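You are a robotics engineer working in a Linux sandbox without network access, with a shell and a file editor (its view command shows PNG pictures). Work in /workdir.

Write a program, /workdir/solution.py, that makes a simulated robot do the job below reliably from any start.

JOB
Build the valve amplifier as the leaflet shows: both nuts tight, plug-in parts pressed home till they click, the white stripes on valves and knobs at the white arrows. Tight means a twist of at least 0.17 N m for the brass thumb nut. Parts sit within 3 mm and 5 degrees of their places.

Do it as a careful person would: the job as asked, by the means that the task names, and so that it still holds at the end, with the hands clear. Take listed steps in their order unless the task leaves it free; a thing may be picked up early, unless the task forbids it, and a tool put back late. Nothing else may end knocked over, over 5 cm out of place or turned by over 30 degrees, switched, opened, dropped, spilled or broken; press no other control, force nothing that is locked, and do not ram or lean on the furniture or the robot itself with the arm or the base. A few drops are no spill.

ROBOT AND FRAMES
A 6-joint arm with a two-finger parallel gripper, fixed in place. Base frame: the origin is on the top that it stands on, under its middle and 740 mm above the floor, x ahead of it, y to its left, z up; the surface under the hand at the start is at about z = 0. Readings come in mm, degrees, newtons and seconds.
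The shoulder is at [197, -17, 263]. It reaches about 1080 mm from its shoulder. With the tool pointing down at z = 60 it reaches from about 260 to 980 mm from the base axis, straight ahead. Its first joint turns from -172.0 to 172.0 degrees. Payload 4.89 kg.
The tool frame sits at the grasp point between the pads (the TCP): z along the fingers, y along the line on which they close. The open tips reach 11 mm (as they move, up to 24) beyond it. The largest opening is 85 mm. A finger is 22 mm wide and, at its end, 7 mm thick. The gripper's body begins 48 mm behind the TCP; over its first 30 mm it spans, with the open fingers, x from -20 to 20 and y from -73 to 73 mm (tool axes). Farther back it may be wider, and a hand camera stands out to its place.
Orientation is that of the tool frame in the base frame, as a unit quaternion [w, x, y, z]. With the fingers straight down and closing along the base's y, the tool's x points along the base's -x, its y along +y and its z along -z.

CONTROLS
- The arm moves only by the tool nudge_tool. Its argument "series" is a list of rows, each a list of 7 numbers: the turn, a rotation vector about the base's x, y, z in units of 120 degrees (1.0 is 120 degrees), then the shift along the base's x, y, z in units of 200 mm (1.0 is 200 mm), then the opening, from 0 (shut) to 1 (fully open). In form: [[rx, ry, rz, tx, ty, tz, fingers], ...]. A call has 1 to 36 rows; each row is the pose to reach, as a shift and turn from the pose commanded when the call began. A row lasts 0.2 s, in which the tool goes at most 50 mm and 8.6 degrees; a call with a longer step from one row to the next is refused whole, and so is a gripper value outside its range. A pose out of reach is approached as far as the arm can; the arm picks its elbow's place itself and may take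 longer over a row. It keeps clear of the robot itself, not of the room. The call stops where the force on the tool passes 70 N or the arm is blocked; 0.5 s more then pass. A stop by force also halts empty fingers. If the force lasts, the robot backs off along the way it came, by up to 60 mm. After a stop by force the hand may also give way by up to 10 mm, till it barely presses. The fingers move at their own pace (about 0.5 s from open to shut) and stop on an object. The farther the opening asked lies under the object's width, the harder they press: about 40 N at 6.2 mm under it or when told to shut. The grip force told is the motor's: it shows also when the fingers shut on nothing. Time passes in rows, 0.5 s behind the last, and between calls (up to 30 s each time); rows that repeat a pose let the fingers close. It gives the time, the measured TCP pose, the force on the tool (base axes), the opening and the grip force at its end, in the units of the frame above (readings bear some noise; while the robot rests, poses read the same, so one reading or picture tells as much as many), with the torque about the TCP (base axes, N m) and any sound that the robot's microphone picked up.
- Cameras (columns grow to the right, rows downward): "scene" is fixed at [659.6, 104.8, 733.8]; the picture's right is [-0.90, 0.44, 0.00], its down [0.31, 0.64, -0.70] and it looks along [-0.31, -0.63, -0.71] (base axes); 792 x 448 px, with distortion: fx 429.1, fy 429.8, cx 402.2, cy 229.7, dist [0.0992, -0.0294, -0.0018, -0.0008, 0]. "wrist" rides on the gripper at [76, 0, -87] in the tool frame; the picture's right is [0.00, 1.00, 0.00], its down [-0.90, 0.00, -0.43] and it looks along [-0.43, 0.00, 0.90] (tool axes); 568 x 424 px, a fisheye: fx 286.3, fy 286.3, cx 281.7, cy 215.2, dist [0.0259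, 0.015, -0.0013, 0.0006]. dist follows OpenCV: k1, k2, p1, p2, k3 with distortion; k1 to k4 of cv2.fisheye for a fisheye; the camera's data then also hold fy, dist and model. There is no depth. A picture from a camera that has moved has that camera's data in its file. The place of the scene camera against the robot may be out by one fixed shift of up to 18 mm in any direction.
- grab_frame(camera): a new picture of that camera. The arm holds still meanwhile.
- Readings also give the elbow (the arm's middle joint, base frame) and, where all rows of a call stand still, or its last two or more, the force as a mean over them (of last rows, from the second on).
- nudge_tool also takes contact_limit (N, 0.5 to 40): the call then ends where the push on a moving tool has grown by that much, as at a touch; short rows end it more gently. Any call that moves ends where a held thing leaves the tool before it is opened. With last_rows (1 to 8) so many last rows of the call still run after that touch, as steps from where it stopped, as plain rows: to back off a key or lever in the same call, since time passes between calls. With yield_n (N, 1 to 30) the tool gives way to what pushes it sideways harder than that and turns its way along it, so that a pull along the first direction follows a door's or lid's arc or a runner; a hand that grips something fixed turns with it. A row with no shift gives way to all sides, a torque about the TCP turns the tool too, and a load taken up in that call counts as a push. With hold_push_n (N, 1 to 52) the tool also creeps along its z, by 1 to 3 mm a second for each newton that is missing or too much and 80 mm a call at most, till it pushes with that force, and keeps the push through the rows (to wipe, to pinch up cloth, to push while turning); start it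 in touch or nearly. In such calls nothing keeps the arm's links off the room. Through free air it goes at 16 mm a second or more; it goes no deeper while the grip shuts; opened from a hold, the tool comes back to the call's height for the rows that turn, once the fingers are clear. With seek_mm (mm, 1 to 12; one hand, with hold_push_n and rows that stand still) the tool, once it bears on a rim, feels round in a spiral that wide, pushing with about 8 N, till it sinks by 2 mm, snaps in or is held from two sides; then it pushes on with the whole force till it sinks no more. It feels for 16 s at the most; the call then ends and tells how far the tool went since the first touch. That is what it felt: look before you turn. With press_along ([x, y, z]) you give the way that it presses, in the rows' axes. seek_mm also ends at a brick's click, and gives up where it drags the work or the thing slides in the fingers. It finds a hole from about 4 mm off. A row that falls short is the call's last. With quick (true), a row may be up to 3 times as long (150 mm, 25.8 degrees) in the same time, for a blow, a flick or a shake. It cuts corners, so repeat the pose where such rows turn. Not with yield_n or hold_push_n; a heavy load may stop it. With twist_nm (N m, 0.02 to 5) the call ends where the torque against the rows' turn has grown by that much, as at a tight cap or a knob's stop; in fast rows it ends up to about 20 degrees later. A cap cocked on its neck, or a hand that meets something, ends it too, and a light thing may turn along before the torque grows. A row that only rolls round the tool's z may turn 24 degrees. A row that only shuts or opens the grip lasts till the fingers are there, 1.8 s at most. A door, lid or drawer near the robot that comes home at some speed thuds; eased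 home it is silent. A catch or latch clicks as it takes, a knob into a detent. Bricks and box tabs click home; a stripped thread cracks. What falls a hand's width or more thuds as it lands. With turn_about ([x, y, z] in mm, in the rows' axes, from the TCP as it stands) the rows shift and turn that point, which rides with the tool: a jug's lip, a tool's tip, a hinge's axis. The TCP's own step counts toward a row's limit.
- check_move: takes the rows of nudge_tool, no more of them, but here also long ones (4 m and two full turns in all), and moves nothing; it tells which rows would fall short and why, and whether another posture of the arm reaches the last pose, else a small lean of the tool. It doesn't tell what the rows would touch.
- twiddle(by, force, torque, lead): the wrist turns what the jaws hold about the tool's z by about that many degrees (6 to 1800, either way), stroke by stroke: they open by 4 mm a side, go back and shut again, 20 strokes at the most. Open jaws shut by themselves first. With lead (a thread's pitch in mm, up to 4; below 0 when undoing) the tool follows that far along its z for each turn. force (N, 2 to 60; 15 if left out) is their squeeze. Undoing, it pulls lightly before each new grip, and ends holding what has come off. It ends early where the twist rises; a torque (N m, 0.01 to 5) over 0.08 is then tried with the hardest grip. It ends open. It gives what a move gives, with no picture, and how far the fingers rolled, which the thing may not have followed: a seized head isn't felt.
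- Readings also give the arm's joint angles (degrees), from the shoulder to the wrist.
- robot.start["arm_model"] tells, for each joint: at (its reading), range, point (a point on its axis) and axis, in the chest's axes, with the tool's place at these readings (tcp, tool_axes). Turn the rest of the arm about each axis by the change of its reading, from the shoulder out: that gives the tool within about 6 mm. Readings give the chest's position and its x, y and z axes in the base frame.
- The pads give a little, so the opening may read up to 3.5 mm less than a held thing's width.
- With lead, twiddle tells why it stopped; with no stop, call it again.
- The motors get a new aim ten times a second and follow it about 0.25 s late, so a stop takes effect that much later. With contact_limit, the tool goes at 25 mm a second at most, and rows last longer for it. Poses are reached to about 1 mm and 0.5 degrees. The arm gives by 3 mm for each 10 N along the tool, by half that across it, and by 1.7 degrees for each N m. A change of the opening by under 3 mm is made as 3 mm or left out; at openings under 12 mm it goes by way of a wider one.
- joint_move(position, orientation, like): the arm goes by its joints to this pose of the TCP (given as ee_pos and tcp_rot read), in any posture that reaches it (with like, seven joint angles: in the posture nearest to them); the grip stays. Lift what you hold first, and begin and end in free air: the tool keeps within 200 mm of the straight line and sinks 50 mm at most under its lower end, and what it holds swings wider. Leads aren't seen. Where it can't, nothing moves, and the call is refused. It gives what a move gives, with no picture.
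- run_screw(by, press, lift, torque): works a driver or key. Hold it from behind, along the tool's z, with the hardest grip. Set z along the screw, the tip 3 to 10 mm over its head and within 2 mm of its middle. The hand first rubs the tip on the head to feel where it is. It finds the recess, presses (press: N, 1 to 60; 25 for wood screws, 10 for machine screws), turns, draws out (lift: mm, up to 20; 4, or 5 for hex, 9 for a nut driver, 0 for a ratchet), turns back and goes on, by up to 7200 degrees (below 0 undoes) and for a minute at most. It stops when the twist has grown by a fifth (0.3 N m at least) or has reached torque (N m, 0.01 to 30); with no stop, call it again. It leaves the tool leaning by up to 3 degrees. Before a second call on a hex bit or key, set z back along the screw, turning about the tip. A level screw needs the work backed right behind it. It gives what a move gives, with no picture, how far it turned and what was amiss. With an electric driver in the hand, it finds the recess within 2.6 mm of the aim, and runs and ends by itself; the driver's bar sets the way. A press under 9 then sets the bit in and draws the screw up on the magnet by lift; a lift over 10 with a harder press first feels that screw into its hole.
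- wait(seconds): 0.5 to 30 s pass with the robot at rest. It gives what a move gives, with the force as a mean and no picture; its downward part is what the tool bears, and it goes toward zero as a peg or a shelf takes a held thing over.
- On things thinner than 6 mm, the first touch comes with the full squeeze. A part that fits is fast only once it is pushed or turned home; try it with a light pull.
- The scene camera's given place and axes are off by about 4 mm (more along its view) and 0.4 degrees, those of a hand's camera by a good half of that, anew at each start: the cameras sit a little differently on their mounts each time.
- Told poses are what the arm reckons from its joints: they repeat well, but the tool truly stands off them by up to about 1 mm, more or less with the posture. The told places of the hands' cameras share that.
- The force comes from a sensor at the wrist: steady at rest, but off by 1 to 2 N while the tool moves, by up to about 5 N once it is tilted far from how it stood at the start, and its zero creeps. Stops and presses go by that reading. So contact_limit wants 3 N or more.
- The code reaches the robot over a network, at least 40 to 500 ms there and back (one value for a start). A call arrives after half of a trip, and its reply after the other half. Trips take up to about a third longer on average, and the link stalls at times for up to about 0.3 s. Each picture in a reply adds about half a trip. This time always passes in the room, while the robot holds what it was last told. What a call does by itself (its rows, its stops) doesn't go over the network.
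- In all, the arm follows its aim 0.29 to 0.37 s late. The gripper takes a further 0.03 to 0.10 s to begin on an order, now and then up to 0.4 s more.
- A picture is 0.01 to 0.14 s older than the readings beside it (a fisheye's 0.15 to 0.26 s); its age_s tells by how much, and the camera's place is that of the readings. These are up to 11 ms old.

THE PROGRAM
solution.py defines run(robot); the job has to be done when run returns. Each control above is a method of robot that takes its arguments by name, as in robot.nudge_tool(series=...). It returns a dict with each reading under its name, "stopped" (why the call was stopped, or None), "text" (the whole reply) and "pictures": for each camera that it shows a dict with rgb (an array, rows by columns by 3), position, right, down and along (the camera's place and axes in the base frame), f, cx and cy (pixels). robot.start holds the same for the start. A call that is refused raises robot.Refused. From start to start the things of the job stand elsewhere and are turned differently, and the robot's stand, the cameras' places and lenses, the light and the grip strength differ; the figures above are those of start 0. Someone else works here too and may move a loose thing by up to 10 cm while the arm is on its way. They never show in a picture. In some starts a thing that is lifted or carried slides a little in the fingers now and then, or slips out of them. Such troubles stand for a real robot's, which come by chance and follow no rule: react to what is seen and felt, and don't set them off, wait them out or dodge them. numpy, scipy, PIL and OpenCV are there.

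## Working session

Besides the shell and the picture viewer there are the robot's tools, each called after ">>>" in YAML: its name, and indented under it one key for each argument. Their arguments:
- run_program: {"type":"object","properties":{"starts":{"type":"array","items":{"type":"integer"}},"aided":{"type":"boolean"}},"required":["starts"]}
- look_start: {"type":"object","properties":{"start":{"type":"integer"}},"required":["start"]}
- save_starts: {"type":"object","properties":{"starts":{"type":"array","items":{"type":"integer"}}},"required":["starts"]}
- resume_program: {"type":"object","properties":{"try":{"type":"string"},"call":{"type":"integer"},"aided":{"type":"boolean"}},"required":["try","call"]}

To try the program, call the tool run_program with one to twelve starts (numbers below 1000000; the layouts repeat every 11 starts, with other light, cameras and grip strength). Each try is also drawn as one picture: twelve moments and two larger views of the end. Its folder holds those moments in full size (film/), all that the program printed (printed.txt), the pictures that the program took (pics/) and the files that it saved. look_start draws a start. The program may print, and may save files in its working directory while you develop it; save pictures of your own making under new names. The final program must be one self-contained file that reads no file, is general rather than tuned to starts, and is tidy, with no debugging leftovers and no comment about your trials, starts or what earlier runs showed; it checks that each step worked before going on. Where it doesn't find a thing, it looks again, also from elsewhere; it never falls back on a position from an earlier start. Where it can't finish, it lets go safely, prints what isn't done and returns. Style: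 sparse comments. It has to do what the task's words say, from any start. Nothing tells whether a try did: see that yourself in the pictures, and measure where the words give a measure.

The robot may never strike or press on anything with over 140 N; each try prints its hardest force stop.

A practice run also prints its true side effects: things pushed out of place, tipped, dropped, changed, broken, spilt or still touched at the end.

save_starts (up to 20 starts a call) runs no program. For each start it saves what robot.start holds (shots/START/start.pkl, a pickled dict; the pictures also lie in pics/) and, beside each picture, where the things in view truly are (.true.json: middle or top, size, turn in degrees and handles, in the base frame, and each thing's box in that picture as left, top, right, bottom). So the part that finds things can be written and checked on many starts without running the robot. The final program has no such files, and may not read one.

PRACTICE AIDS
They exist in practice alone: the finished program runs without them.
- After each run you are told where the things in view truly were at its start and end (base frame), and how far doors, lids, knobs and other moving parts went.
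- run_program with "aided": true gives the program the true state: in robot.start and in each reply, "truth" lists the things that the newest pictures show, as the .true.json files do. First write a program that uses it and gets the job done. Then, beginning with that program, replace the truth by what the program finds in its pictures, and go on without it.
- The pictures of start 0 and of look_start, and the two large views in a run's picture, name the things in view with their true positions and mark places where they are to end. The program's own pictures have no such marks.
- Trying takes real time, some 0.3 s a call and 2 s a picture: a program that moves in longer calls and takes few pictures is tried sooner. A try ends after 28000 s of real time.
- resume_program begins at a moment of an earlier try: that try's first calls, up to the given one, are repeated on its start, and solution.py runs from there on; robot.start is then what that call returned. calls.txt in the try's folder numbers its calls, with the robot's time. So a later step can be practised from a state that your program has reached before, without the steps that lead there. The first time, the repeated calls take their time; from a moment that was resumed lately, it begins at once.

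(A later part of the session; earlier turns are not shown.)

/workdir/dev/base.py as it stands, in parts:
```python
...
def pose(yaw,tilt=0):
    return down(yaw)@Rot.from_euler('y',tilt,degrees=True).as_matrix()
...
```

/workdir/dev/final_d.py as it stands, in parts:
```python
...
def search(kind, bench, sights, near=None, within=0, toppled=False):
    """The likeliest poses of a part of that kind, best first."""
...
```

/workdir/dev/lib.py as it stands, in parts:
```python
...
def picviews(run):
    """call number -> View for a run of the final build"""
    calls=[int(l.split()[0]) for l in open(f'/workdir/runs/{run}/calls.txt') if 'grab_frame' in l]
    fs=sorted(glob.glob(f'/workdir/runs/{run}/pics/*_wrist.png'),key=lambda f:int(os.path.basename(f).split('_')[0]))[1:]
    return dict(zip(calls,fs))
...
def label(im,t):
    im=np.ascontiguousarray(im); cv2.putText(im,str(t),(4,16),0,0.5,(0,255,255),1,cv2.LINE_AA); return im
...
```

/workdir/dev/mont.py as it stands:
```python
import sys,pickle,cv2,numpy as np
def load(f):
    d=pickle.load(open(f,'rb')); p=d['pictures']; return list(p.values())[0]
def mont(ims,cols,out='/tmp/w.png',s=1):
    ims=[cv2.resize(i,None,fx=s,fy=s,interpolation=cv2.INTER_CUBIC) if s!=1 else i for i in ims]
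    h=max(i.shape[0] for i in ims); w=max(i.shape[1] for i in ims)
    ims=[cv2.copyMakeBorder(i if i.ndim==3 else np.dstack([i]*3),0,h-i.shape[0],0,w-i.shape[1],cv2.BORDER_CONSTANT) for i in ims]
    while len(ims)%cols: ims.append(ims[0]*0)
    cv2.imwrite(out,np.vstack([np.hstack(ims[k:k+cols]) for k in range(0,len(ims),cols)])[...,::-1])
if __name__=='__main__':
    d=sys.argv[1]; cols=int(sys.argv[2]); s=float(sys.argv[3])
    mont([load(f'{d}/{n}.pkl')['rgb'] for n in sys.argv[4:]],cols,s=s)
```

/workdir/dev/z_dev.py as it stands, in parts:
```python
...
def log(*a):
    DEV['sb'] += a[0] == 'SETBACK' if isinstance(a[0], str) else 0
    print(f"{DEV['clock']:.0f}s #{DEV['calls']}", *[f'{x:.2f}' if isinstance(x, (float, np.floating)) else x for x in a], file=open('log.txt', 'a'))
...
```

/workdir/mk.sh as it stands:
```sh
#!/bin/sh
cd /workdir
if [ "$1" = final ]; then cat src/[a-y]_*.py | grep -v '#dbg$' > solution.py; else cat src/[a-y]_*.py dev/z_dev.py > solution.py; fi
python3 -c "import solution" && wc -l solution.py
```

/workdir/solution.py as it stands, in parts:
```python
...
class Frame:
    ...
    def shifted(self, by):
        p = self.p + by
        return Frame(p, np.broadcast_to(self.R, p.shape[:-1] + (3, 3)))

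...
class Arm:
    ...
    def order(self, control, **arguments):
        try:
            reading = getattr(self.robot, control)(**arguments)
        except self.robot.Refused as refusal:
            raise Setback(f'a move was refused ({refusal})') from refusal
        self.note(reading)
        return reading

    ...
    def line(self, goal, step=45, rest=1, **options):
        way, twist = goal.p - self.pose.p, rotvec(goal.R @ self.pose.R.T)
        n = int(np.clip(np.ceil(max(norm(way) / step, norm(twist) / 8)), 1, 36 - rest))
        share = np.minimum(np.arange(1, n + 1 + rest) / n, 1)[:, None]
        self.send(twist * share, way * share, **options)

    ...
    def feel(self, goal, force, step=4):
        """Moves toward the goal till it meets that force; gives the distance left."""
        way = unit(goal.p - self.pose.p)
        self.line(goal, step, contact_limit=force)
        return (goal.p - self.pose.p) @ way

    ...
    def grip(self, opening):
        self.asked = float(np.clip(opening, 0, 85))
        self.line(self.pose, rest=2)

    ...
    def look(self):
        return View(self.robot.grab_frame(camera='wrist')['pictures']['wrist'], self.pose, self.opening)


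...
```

```bash
cd /workdir; cp dev/final_d.py solution.py; tail -8 runs/041_start407/log.txt | cut -c1-200; for v in 0 1 2; do echo "variant $v: $(cat runs/041_*/log.txt | grep -c "=== REL $v") bad $(cat runs/041_*/log.txt | grep "=== REL $v" | grep -c BAD)"; done; grep -H "BAD\|SETBACK" runs/041_*/log.txt | sed 's/runs.041_start//; s/.log.txt//' | cut -c1-190
```

```text
    self.reach_for(part, grasp)
    ~~~~~~~~~~~~~~^^^^^^^^^^^^^
  File "solution.py", line 1739, in reach_for
    over, near, _ = approach(part.frame @ grasp.tools, grasp, self.bench.skyline(part.middle))
                                          ^^^^^^^^^^^
AttributeError: 'NoneType' object has no attribute 'tools'

114s #48 END cpu 34.87
variant 0: 76 bad 20
variant 1: 76 bad 10
variant 2: 78 bad 23
400:211s #96 === REL 0 pitch -42 k 0 tilt 0.00 dz -0.20 [0.  0.1 1.1] 30.80 -> 2.80 0.23 0.45 1.20 [-0.29  0.12  0.  ] BAD
400:294s #145 === REL 0 pitch 22 k 5 tilt 1.50 dz 0.00 [-0.2 -0.2  0.8] 30.80 -> 2.30 0.12 0.32 -0.50 [-0.27  0.15  0.  ] BAD
400:375s #188 === REL 1 pitch -42 k 3 tilt 0.40 dz 0.10 [-0.4 -0.4  1.3] 30.00 -> 2.90 0.39 0.45 0.90 [0.22 0.56 0.  ] BAD
400:457s #229 === REL 1 pitch 22 k 2 tilt 0.00 dz -0.00 [ 0.5 -0.2  0.6] 30.00 -> 1.90 0.05 0.10 -2.70 [-0.02 -0.61  0.  ] BAD
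400:497s #247 === SETBACK the rectifier has been moved
401:278s #113 === REL 2 pitch 52 k 4 tilt 0.80 dz 0.50 [-0.2 -0.9  0.8] 30.00 -> 3.30 0.16 0.30 -0.50 [0.27 0.02 0.  ] BAD
401:345s #139 === REL 0 pitch -52 k 0 tilt 0.00 dz -1.20 [0.6 0.3 0.6] 30.80 -> 4.30 0.34 0.38 0.40 [-0.47  1.08  0.  ] BAD
401:465s #199 === REL 2 pitch 0 k 7 tilt 0.80 dz -0.40 [ 0.4 -1.   1.3] 30.80 -> 2.70 0.14 0.25 0.80 [-0.69 -0.12  0.  ] BAD
401:538s #230 === REL 0 pitch -62 k 0 tilt 0.00 dz -1.50 [ 0.1 -0.2  0.9] 30.80 -> 1.50 0.32 0.54 -0.40 [1.37 2.58 0.  ] BAD
401:611s #264 === REL 0 pitch 22 k 2 tilt 0.50 dz 0.10 [ 0.3 -0.3  0. ] 30.00 -> 0.80 0.12 0.20 -2.30 [-0.19  0.59  0.  ] BAD
401:728s #316 === REL 1 pitch 52 k 3 tilt 1.50 dz 0.10 [-0.1 -0.3  0.6] 30.80 -> 3.40 0.14 0.35 -0.30 [-0.31 -0.15  0.  ] BAD
402:160s #68 === REL 2 pitch -42 k 0 tilt 0.00 dz 1.30 [-0.3  0.2  1.1] 30.00 -> 3.70 0.27 0.47 1.70 [-0.73  0.6   0.  ] BAD
402:283s #138 === REL 0 pitch 0 k 9 tilt 0.50 dz 0.10 [ 0.  -0.3  1. ] 30.00 -> 1.40 0.10 0.34 0.60 [-0.32 -0.51  0.  ] BAD
402:375s #182 === REL 2 pitch -52 k 1 tilt 1.00 dz 0.00 [-0.1  0.6  0.8] 30.70 -> 2.50 0.23 0.45 0.60 [-0.03  0.34  0.  ] BAD
402:451s #219 === REL 2 pitch 52 k 2 tilt 1.30 dz -0.10 [-0.4  0.2  1. ] 31.10 -> 2.60 0.17 0.66 2.60 [-0.44  0.91  0.  ] BAD
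402:547s #266 === REL 0 pitch 52 k 3 tilt 1.10 dz 0.10 [-0.8  0.3  0.6] 30.00 -> 3.30 0.23 0.32 0.40 [-1.27 -0.29  0.  ] BAD
402:638s #307 === REL 2 pitch -42 k 1 tilt 1.40 dz 0.00 [0.4 0.  0.3] 30.70 -> 3.10 0.28 0.51 1.00 [-0.26 -0.46  0.  ] BAD
403:188s #71 === REL 0 pitch -52 k 1 tilt 1.80 dz 14.30 [-0.6 -0.6  0.2] 29.90 -> 0.90 0.12 0.10 -3.20 [-1.02 -0.02  0.  ] BAD
403:280s #110 === REL 0 pitch 42 k 2 tilt 1.50 dz -0.20 [-0.5 -0.1  1.8] 30.30 -> 1.00 0.10 0.09 -1.50 [-0.21  0.38  0.  ] BAD
403:364s #143 === REL 2 pitch -42 k 1 tilt 1.80 dz 0.20 [-0.2  0.2  1.6] 29.90 -> 4.60 0.21 0.25 0.50 [-0.32 -0.44  0.  ] BAD
403:540s #226 === REL 2 pitch 52 k 11 tilt 1.70 dz -0.20 [0.  0.2 1.2] 29.90 -> 4.30 0.04 0.11 -2.20 [0.05 0.29 0.  ] BAD
403:662s #280 === REL 2 pitch 72 k 5 tilt 1.20 dz 0.10 [-0.6 -0.3  0.3] 29.90 -> 1.50 0.08 0.09 -2.20 [-0.88  0.48  0.  ] BAD
404:196s #83 === REL 2 pitch -32 k 3 tilt 1.30 dz 0.10 [-1.  -0.6  0.2] 31.70 -> 4.20 0.44 0.52 3.10 [ 2.27 -2.8   0.  ] BAD
404:298s #135 === REL 2 pitch 22 k 5 tilt 1.40 dz -0.20 [-0.5 -0.8  0.7] 30.40 -> 0.90 0.03 0.02 -2.60 [-0.51  0.51  0.  ] BAD
404:408s #189 === REL 0 pitch 72 k 3 tilt 1.20 dz 0.00 [0.  0.3 1.1] 31.70 -> 1.70 0.03 0.03 -1.70 [ 1.22 -0.57  0.  ] BAD
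404:554s #263 === REL 1 pitch -42 k 9 tilt 0.90 dz 0.00 [-1.1  0.1 -0.3] 30.10 -> 4.10 0.06 0.18 -0.70 [-0.51 -0.34  0.  ] BAD
404:645s #305 === REL 0 pitch -42 k 1 tilt 1.30 dz 0.20 [0.2 0.4 0.3] 30.80 -> 2.00 0.26 0.47 1.20 [-0.04 -0.73  0.  ] BAD
405:151s #73 === REL 2 pitch -42 k 1 tilt 1.50 dz -0.10 [-0.4 -0.5  1.6] 30.80 -> 2.10 0.12 0.08 -1.90 [-0.13  0.31  0.  ] BAD
405:309s #166 === REL 2 pitch 52 k 11 tilt 1.40 dz -0.20 [ 0.1 -0.2  1.9] 31.20 -> 3.30 0.04 0.13 -1.30 [0.01 0.29 0.  ] BAD
405:388s #206 === REL 2 pitch -42 k 2 tilt 1.90 dz 0.30 [-0.5  0.4  1.7] 30.40 -> 4.20 0.27 0.40 -0.30 [0.51 1.29 0.  ] BAD
405:525s #293 === REL 0 pitch 0 k 12 tilt 0.60 dz -0.10 [-0.2 -0.2  0.6] 30.00 -> 3.40 0.17 0.22 1.40 [0.67 0.1  0.  ] BAD
405:585s #324 === REL 1 pitch 62 k 0 tilt 0.00 dz 0.20 [ 0.9 -0.3  0.8] 31.60 -> 3.30 0.06 0.19 -0.80 [-0.49  1.04  0.  ] BAD
406:166s #64 === REL 1 pitch 42 k 0 tilt 0.00 dz -0.10 [-0.1  0.6  0.7] 29.90 -> 0.60 0.00 0.03 -1.80 [0. 0. 0.] BAD
406:322s #137 === REL 2 pitch 52 k 9 tilt 1.20 dz -0.10 [ 0.5 -0.2  0.3] 29.90 -> 4.40 0.16 0.27 -0.10 [-1.8  -0.29  0.  ] BAD
406:420s #179 === REL 1 pitch -42 k 1 tilt 1.70 dz -0.00 [-0.3 -0.1 -0.2] 30.70 -> 3.30 0.19 0.20 0.20 [1.1  1.06 0.  ] BAD
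406:500s #211 === REL 2 pitch 52 k 0 tilt 0.00 dz 0.00 [ 0.  -0.2  1.1] 31.90 -> 0.60 0.10 0.11 -1.10 [-0.   -0.37  0.  ] BAD
406:569s #239 === REL 0 pitch -42 k 0 tilt 0.00 dz 0.10 [0.  0.  1.4] 30.70 -> 3.40 0.16 0.29 0.70 [-1.17  1.02  0.  ] BAD
406:651s #273 === REL 2 pitch 52 k 1 tilt 0.00 dz -0.10 [0.2 0.  0.6] 31.90 -> 2.40 0.05 0.07 -1.50 [-0.22  0.11  0.  ] BAD
406:748s #315 === REL 1 pitch 52 k 1 tilt 1.80 dz -0.10 [0.  0.1 0.5] 30.40 -> 2.10 0.09 0.11 -2.20 [0.35 0.31 0.  ] BAD
408:206s #101 === REL 0 pitch 22 k 7 tilt 0.30 dz -0.10 [0.  0.4 1.9] 30.70 -> 0.80 0.13 0.14 -2.40 [ 0.15 -0.44  0.  ] BAD
408:370s #177 === REL 0 pitch 52 k 2 tilt 0.40 dz -0.00 [-0.5 -0.3  0.5] 30.70 -> 3.50 0.22 0.39 0.50 [-0.61  1.34  0.  ] BAD
408:423s #202 === SETBACK the rectifier has been moved
408:506s #243 === REL 2 pitch 52 k 1 tilt 1.50 dz -0.10 [-0.6 -0.1  1.2] 30.40 -> 3.70 0.16 0.40 0.80 [-0.71  2.27  0.  ] BAD
408:590s #283 === REL 0 pitch -52 k 0 tilt 0.00 dz -2.70 [ 0.5 -0.3  0.8] 30.70 -> 0.40 0.05 0.07 -4.20 [-0.26  0.1   0.  ] BAD
408:667s #319 === REL 2 pitch 52 k 1 tilt 0.40 dz 0.00 [-0.4 -0.6  0.9] 30.10 -> 3.50 0.32 0.46 1.90 [-0.59  0.42  0.  ] BAD
409:254s #118 === REL 2 pitch 52 k 10 tilt 0.70 dz -0.10 [0.  0.1 1.6] 30.80 -> 3.90 0.16 0.30 -0.10 [-1.37 -0.71  0.  ] BAD
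409:325s #148 === REL 0 pitch -52 k 0 tilt 0.00 dz -0.70 [ 0.  -0.1  1.7] 30.00 -> 2.90 0.06 0.10 -4.00 [ 0.36 -1.83  0.  ] BAD
409:438s #203 === REL 0 pitch 52 k 5 tilt 1.00 dz -0.20 [0.7 0.6 1.1] 30.40 -> 4.90 0.25 0.49 2.30 [-0.43 -0.42  0.  ] BAD
409:569s #270 === REL 2 pitch 0 k 7 tilt 1.40 dz -0.20 [-0.5  0.3  0.6] 30.80 -> 2.20 0.01 0.06 -2.40 [-0.39  0.49  0.  ] BAD
410:238s #102 === REL 0 pitch 52 k 0 tilt 0.00 dz 0.60 [0.3 0.3 1.2] 30.00 -> 4.00 0.35 0.39 2.10 [0.22 0.03 0.  ] BAD
410:262s #112 === SETBACK the rectifier has been moved
410:364s #169 === REL 2 pitch -42 k 7 tilt 1.20 dz 0.00 [-0.5  0.3  0.6] 30.80 -> 1.90 0.12 0.11 -2.90 [-0.31 -0.09  0.  ] BAD
410:494s #230 === REL 0 pitch -42 k 0 tilt 0.00 dz -0.70 [-0.4 -0.3  1.7] 30.80 -> 2.90 0.17 0.49 1.80 [ 0.08 -0.21  0.  ] BAD
410:552s #257 === REL 1 pitch -42 k 0 tilt 0.00 dz -0.10 [0.  0.1 1.2] 30.80 -> 3.00 0.30 0.54 1.20 [ 0.44 -1.34  0.  ] BAD
410:609s #284 === REL 2 pitch -52 k 0 tilt 0.00 dz 0.40 [-0.3  0.   1.3] 30.80 -> 2.30 0.30 0.44 0.60 [-0.51 -0.28  0.  ] BAD
410:704s #335 === REL 1 pitch 0 k 4 tilt 1.10 dz -0.00 [0. 0. 1.] 30.80 -> 3.50 0.21 0.25 0.30 [-0.04  0.48  0.  ] BAD
```

```bash
cd /workdir; cat > /tmp/s9.py <<'EOF'
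exec(open('/workdir/dev/lib.py').read()); import re
ims={0:[],1:[],2:[]}
for d in sorted(glob.glob('/workdir/runs/041_*')):
    D=picviews(os.path.basename(d))
    for l in open(d+'/log.txt'):
        if 'BAD' in l:
            c=int(re.search(r'#(\d+)',l).group(1)); v=int(re.search(r'REL (\d)',l).group(1)); p=re.search(r'pitch (\S+)',l).group(1)
            im=cv2.imread(D[c])[50:400,170:400]; im=cv2.resize((255*(im/255)**0.7).astype(np.uint8),None,fx=0.62,fy=0.62,interpolation=cv2.INTER_AREA)
            ims[v].append(label(im,f'{v} {d[-3:]} p{p}'))
rows=[]
for v in ims:
    L=ims[v]+[0*ims[v][0]]*(-len(ims[v])%12); rows+=[np.hstack(L[i:i+12]) for i in range(0,len(L),12)]
cv2.imwrite('/tmp/w.png',np.vstack(rows))
EOF
python3 /tmp/s9.py
```

```text
(no output)
```

View /tmp/w.png

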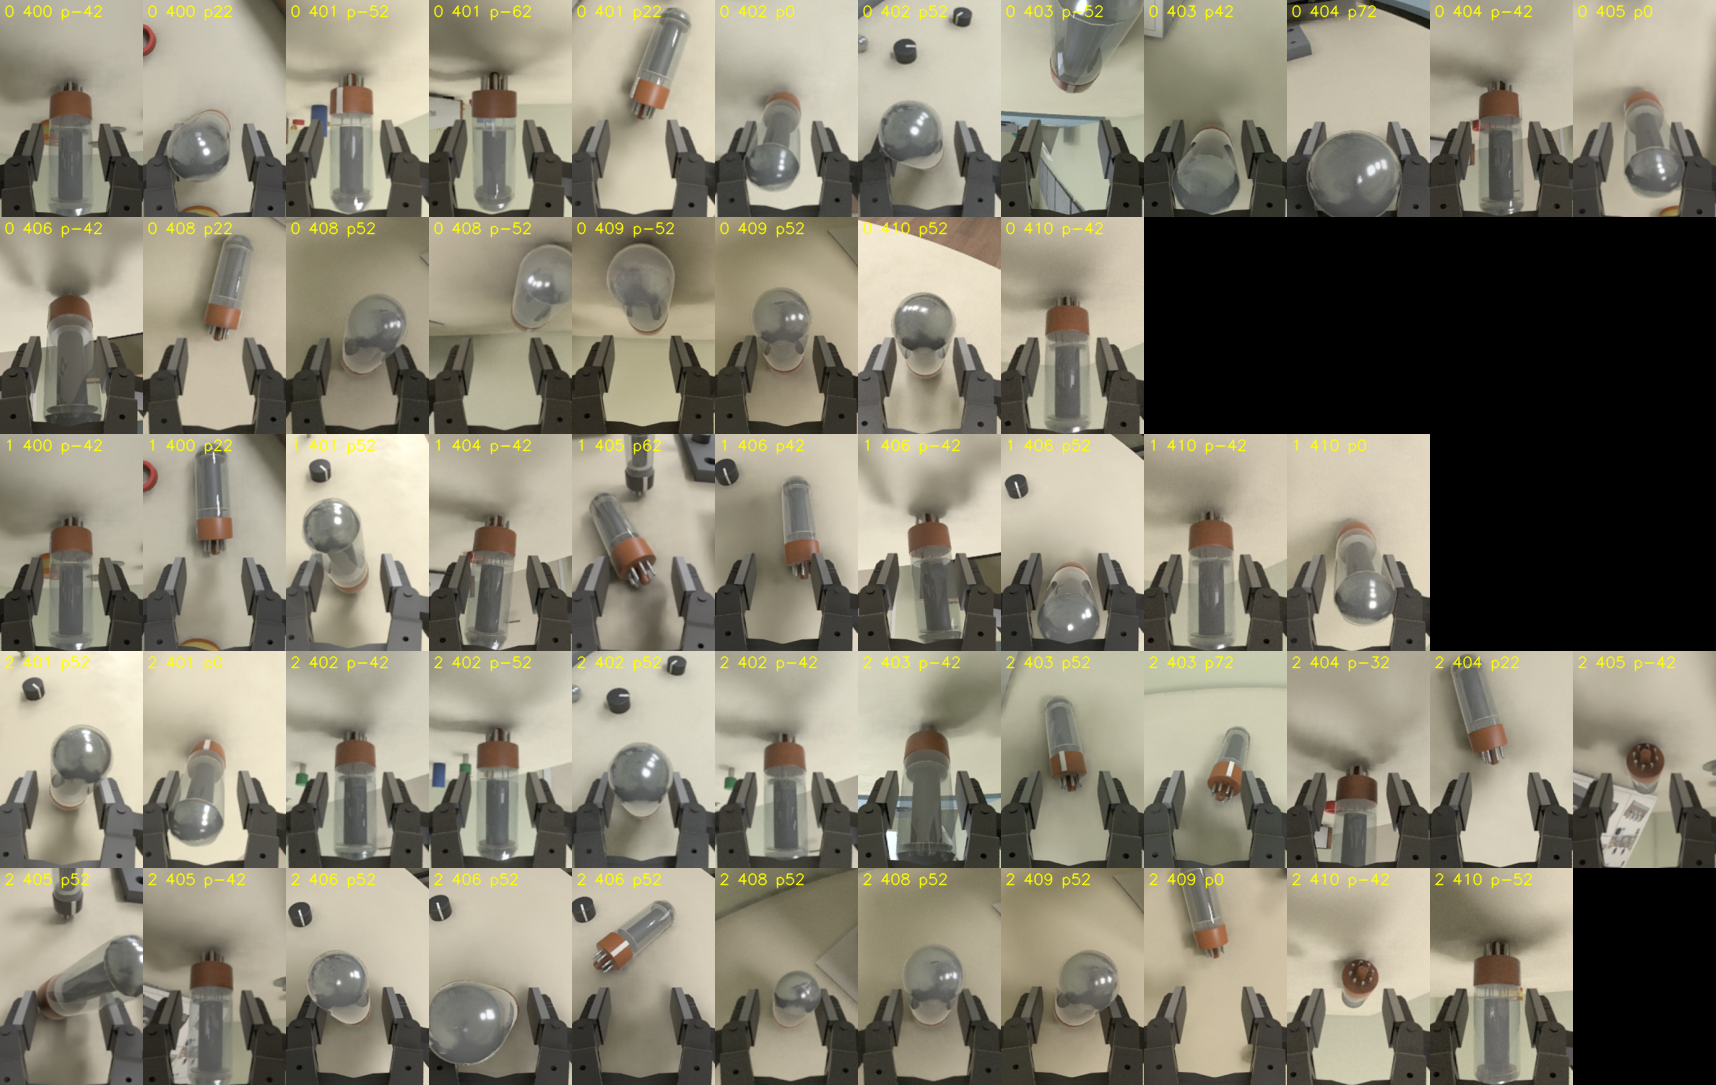

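```bash
cd /workdir; cat > dev/x_rel3.py <<'EOF'


def _run(robot):
    arm = Arm(robot); arm.asked = 0; home = arm.pose
    def grey(): return cv2.cvtColor(arm.look().rgb, cv2.COLOR_RGB2GRAY).astype(np.float32)
    ref = grey()[275:335, 262:318]
    def where():
        m = cv2.matchTemplate(grey()[225:385, 212:368], ref, cv2.TM_CCOEFF_NORMED); y, x = np.unravel_index(m.argmax(), m.shape)
        return f'({x - 50},{y - 50})' + '?' * bool(m.max() < 0.7), m.max()
    def fingers(*steps): arm.order('nudge_tool', series=[[0] * 6 + [s / 85] for s in steps]); arm.asked = steps[-1]
    for k, (name, dz) in enumerate([('cage', 0), ('cage', 0.5), ('cage', -0.6), ('full', 0), ('full', 0.5), ('full', -0.6)] * 2):
        if k:
            arm.order('wait', seconds=2); arm.grip(0); home = arm.pose
            arm.line(home.shifted(6 * Z), 6); arm.feel(home.shifted(-10 * Z), 3.5, 2)
        if dz: arm.line(arm.pose.shifted(dz * Z), rest=2)
        o = arm.opening; out = [where()[0], '|']; f = arm.push; z = (arm.pose.p - home.p)[2]
        if name == 'cage':
            fingers(o + 3); out += [round(arm.opening - o, 1)] + [where()[0] for _ in range(3)] + ['|']
        fingers(41.8); out += [where()[0] for _ in range(4)]
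        log('===', name, dz, 'z', z, f, o, *out)
        if where()[1] < 0.6: break
EOF
./mk.sh; cat dev/x_rel3.py >> solution.py
```

```text
2107 solution.py
```

>>> resume_program:
  try: "037_start408"
  call: 65
  aided: true

```text
start 408: the program ran to its end; ended at 284 s after 161 calls; force stops 0; side effects: none; picture: runs/042_start408/film.png
truly, at the start (base frame, mm): amplifier chassis middle [285.0, -550.0, 52.0], turned 90.0 degrees; ring transformer middle [562.0, -703.0, 14.0], turned 51.0 degrees; clamp plate middle [506.0, -573.0, 6.0], turned 48.0 degrees; ring transformer middle [308.0, -912.0, 14.0], turned 147.0 degrees; clamp plate middle [225.0, -905.0, 6.0], turned 90.0 degrees; red damper ring middle [439.0, -263.0, 6.0], turned 149.0 degrees; red damper ring middle [365.0, -157.0, 6.0], turned -92.0 degrees; brass thumb nut middle [413.0, -630.0, 7.0], turned -6.0 degrees; brass thumb nut middle [372.0, -840.0, 7.0], turned 49.0 degrees; power valve middle [132.0, -257.0, 46.0], turned -15.0 degrees; driver valve middle [307.0, -327.0, 42.0], turned 89.0 degrees; blue capacitor middle [457.0, -752.0, 23.0], turned 161.0 degrees; black knob middle [543.0, -297.0, 9.0], turned -134.0 degrees; power valve middle [240.0, -257.0, 52.0], turned 89.0 degrees; driver valve middle [348.0, -254.0, 29.0], turned 29.0 degrees; blue capacitor middle [168.0, -785.0, 23.0], turned -125.0 degrees
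truly, at the end (base frame, mm): amplifier chassis middle [285.0, -550.0, 52.0], turned 90.0 degrees; ring transformer middle [562.0, -703.0, 14.0], turned 51.0 degrees; clamp plate middle [506.0, -573.0, 6.0], turned 48.0 degrees; ring transformer middle [308.0, -912.0, 14.0], turned 147.0 degrees; clamp plate middle [225.0, -905.0, 6.0], turned 90.0 degrees; red damper ring middle [365.0, -157.0, 6.0], turned -92.0 degrees; brass thumb nut middle [413.0, -630.0, 7.0], turned -6.0 degrees; brass thumb nut middle [372.0, -840.0, 7.0], turned 49.0 degrees; power valve middle [132.0, -257.0, 46.0], turned -15.0 degrees; driver valve middle [307.0, -327.0, 42.0], turned 89.0 degrees; blue capacitor middle [457.0, -752.0, 23.0], turned 161.0 degrees; black knob middle [543.0, -297.0, 9.0], turned -134.0 degrees; power valve middle [240.0, -257.0, 52.0], turned 89.0 degrees; driver valve middle [348.0, -254.0, 29.0], turned 29.0 degrees; blue capacitor middle [168.0, -785.0, 23.0], turned -125.0 degrees; black knob middle [337.0, -94.0, 9.0], turned -166.0 degrees
```

```bash
cd /workdir; cp dev/final_d.py solution.py; cut -c1-220 $(ls -d runs/0* | tail -1)/log.txt
```

```text
154s #11 === cage 0 z 0.00 [0. 0. 0.] 30.70 (0,0) | 2.90 (0,-1) (0,-1) (0,-1) | (0,-1) (0,-1) (0,-1) (0,-1)
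166s #27 === cage 0.50 z 0.00 [-0.1  0.2  0.6] 30.70 (0,-2) | 2.90 (1,-1) (-3,-1) (-3,-1) | (0,-1) (1,-1) (0,-1) (0,-1)
179s #43 === cage -0.60 z 0.00 [-0.2 -0.1  0.3] 30.70 (0,-2) | 2.90 (0,0) (0,0) (0,0) | (0,0) (0,0) (0,0) (0,0)
189s #54 === full 0 z 0.20 [0.1 0.2 0.3] 30.70 (0,-1) | (0,0) (0,0) (0,0) (0,0)
200s #66 === full 0.50 z 0.30 [-0.1 -0.2 -0.7] 30.70 (0,-1) | (0,-1) (0,-1) (0,-1) (0,-1)
212s #78 === full -0.60 z 0.00 [-0.8 -0.3  0.4] 30.70 (0,-2) | (0,-1) (0,0) (0,0) (0,0)
224s #93 === cage 0 z -0.10 [ 0.1 -0.1  0.8] 30.70 (0,-1) | 2.90 (0,0) (1,0) (0,0) | (0,0) (0,0) (0,0) (0,0)
237s #109 === cage 0.50 z 0.00 [-0.1 -0.5  0. ] 30.70 (0,-1) | 2.90 (0,0) (0,0) (0,0) | (0,0) (0,0) (0,0) (0,0)
250s #125 === cage -0.60 z 0.10 [-0.1  0.   0.1] 30.70 (0,-1) | 2.90 (0,1) (0,1) (0,1) | (0,1) (0,1) (0,1) (0,1)
260s #136 === full 0 z 0.00 [-0.5 -0.4  0.7] 30.70 (0,0) | (-1,1) (0,1) (0,1) (0,1)
271s #148 === full 0.50 z -0.10 [ 0.  -0.3  0. ] 30.70 (0,0) | (0,1) (0,1) (0,1) (0,1)
283s #160 === full -0.60 z 0.00 [-0.1 -0.1  0.1] 30.70 (0,0) | (-3,-1) (-3,2) (-3,1) (-3,1)
283s #161 END cpu 2.41
```

```bash
cd /workdir; cat > /tmp/l4.py <<'EOF'
import glob,re,collections
S=collections.defaultdict(lambda:[0,0])
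for f in sorted(glob.glob('/workdir/runs/041*/log.txt')):
    L=[l for l in open(f) if 'rival' not in l]
    for i,l in enumerate(L):
        m=re.search(r'REL (\d) pitch (\S+) k (\d+) tilt (\S+) dz (\S+)',l)
        if not m or abs(float(m[5]))>2: continue
        nxt=[x for x in L[i+1:i+3] if ' study ' in x or 'REL' in x]
        if not nxt: continue
        fell=' study ' in nxt[0] and ('ax[' in nxt[0] or float(re.search(r' s(-?\d\.\d)',nxt[0])[1])<2)
        for key in (('variant',m[1]),('variant',m[1],'first' if m[3]=='0' else 'later'),('tilt',min(int(float(m[4])/0.5),3)*0.5),('pitch',int(m[2])),('tiltvar',m[1],float(m[4])>=1)):
            S[key][0]+=1; S[key][1]+=fell
for k in sorted(S,key=str): print(k,S[k])
EOF
python3 /tmp/l4.py
```

```text
('pitch', -32) [4, 0]
('pitch', -42) [40, 6]
('pitch', -52) [6, 1]
('pitch', -62) [1, 0]
('pitch', 0) [43, 4]
('pitch', 22) [26, 5]
('pitch', 42) [3, 2]
('pitch', 52) [78, 12]
('pitch', 62) [4, 1]
('pitch', 72) [10, 2]
('tilt', 0.0) [78, 9]
('tilt', 0.5) [42, 7]
('tilt', 1.0) [53, 8]
('tilt', 1.5) [42, 9]
('tiltvar', '0', False) [41, 7]
('tiltvar', '0', True) [29, 4]
('tiltvar', '1', False) [41, 4]
('tiltvar', '1', True) [30, 3]
('tiltvar', '2', False) [38, 5]
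('tiltvar', '2', True) [36, 10]
('variant', '0') [70, 11]
('variant', '0', 'first') [21, 2]
('variant', '0', 'later') [49, 9]
('variant', '1') [71, 7]
('variant', '1', 'first') [21, 2]
('variant', '1', 'later') [50, 5]
('variant', '2') [74, 15]
('variant', '2', 'first') [9, 1]
('variant', '2', 'later') [65, 14]
```

```bash
cd /workdir && cmp solution.py dev/final_d.py && echo same && wc -l solution.py && cat /tmp/m1.py && cat /tmp/m2.py && ls
```

```text
same
2036 solution.py
import cv2,numpy as np,sys
pre=sys.argv[1]; ks=[int(k) for k in sys.argv[2:]]
ims=[]
for k in ks:
    im=cv2.imread(f'/workdir/runs/{pre}_start{k}/film.png')[640:900,780:1160].copy()
    im=cv2.resize(im,None,fx=1.6,fy=1.6,interpolation=cv2.INTER_CUBIC)
    cv2.putText(im,str(k),(4,20),0,0.7,(0,0,255),2); ims.append(im)
while len(ims)%3: ims.append(0*ims[0])
cv2.imwrite('/tmp/w.png',np.vstack([np.hstack(ims[i:i+3]) for i in range(0,len(ims),3)]))
exec(open('/workdir/dev/lib.py').read()); log=lambda *a:None
CH={500:(300,-552,86),501:(244,-558,91),502:(625,142,124),503:(411,-521,176),504:(425,-500,5),505:(285,-520,-176),506:(371,-625,-177),507:(285,-550,90),508:(548,317,176),509:(302,-439,-4),510:(349,-531,-162),511:(300,-552,86)}
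rows=[[],[],[]]
for k,(x,y,a) in CH.items():
    run=f'036_start{k}'; D=picviews(run); cs=sorted(D); View.mount=np.zeros(6)
    V=[fileview(D[c]) for c in cs[1:21]]
    ch=find_chassis(V[:14],Frame([x,y,0],turn(Z,float(a))),calibrate=True); ch,_=fit_chassis(ch,V,(4,2,1.5),True)
    true=Frame(ch.p,turn(Z,float(a))); arrow=-true.R[:,1]
    L=[fileview(D[c]) for c in cs[-70:]]
    # rectifier: views from its arrow's side, with the hand open, after it was fitted
    rect=Part(RECTIFIER,ch.world(RECTIFIER.seats[0])); res=[]
    for v in L:
        s=v.eye.p-rect.middle
        if norm(s)<290 and between(unit(s*[1,1,0]),arrow)<25 and between(unit(s),Z)>25:
            p,share=trace(rect,[v],np.array([1.5,1.5,2,0.1,0.1,0.1]),(3,2,1.5)); st,w=stripe_in(p,v)
            if share>0.4 and st>0.22: res.append((round(wrap(bearing(w)-bearing(arrow)),1),v,p))
    knob=Part(KNOB,ch.world(KNOB.seats[1])); v=L[-1]; p,share=trace(knob,[v],np.array([1.5,1.5,0.5,0.1,0.1,0.1]),(3,2,1.5)); st,w=stripe_in(p,v)
    print(k,'chassis',round(wrap(bearing(ch.R[:,0])-a),1),'rect',[float(r[0]) for r in res][-5:],'knob2',round(wrap(bearing(w)-bearing(arrow)),1),round(st,2),(p.foot-knob.foot).round(1))
    rows[0].append(label(crop(res[-1][1],rect.foot+25*Z,38,220)[0],k) if res else np.zeros((220,220,3),np.uint8))
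    rows[1].append(label(crop(v,knob.middle,32,220)[0],k))
im=np.vstack([np.hstack(r[i:i+6]) for r in rows[:2] for i in (0,6)])
cv2.imwrite('/tmp/w.png',im[...,::-1])
dev
mk.sh
pics
runs
shots
solution.py
src
start0
```

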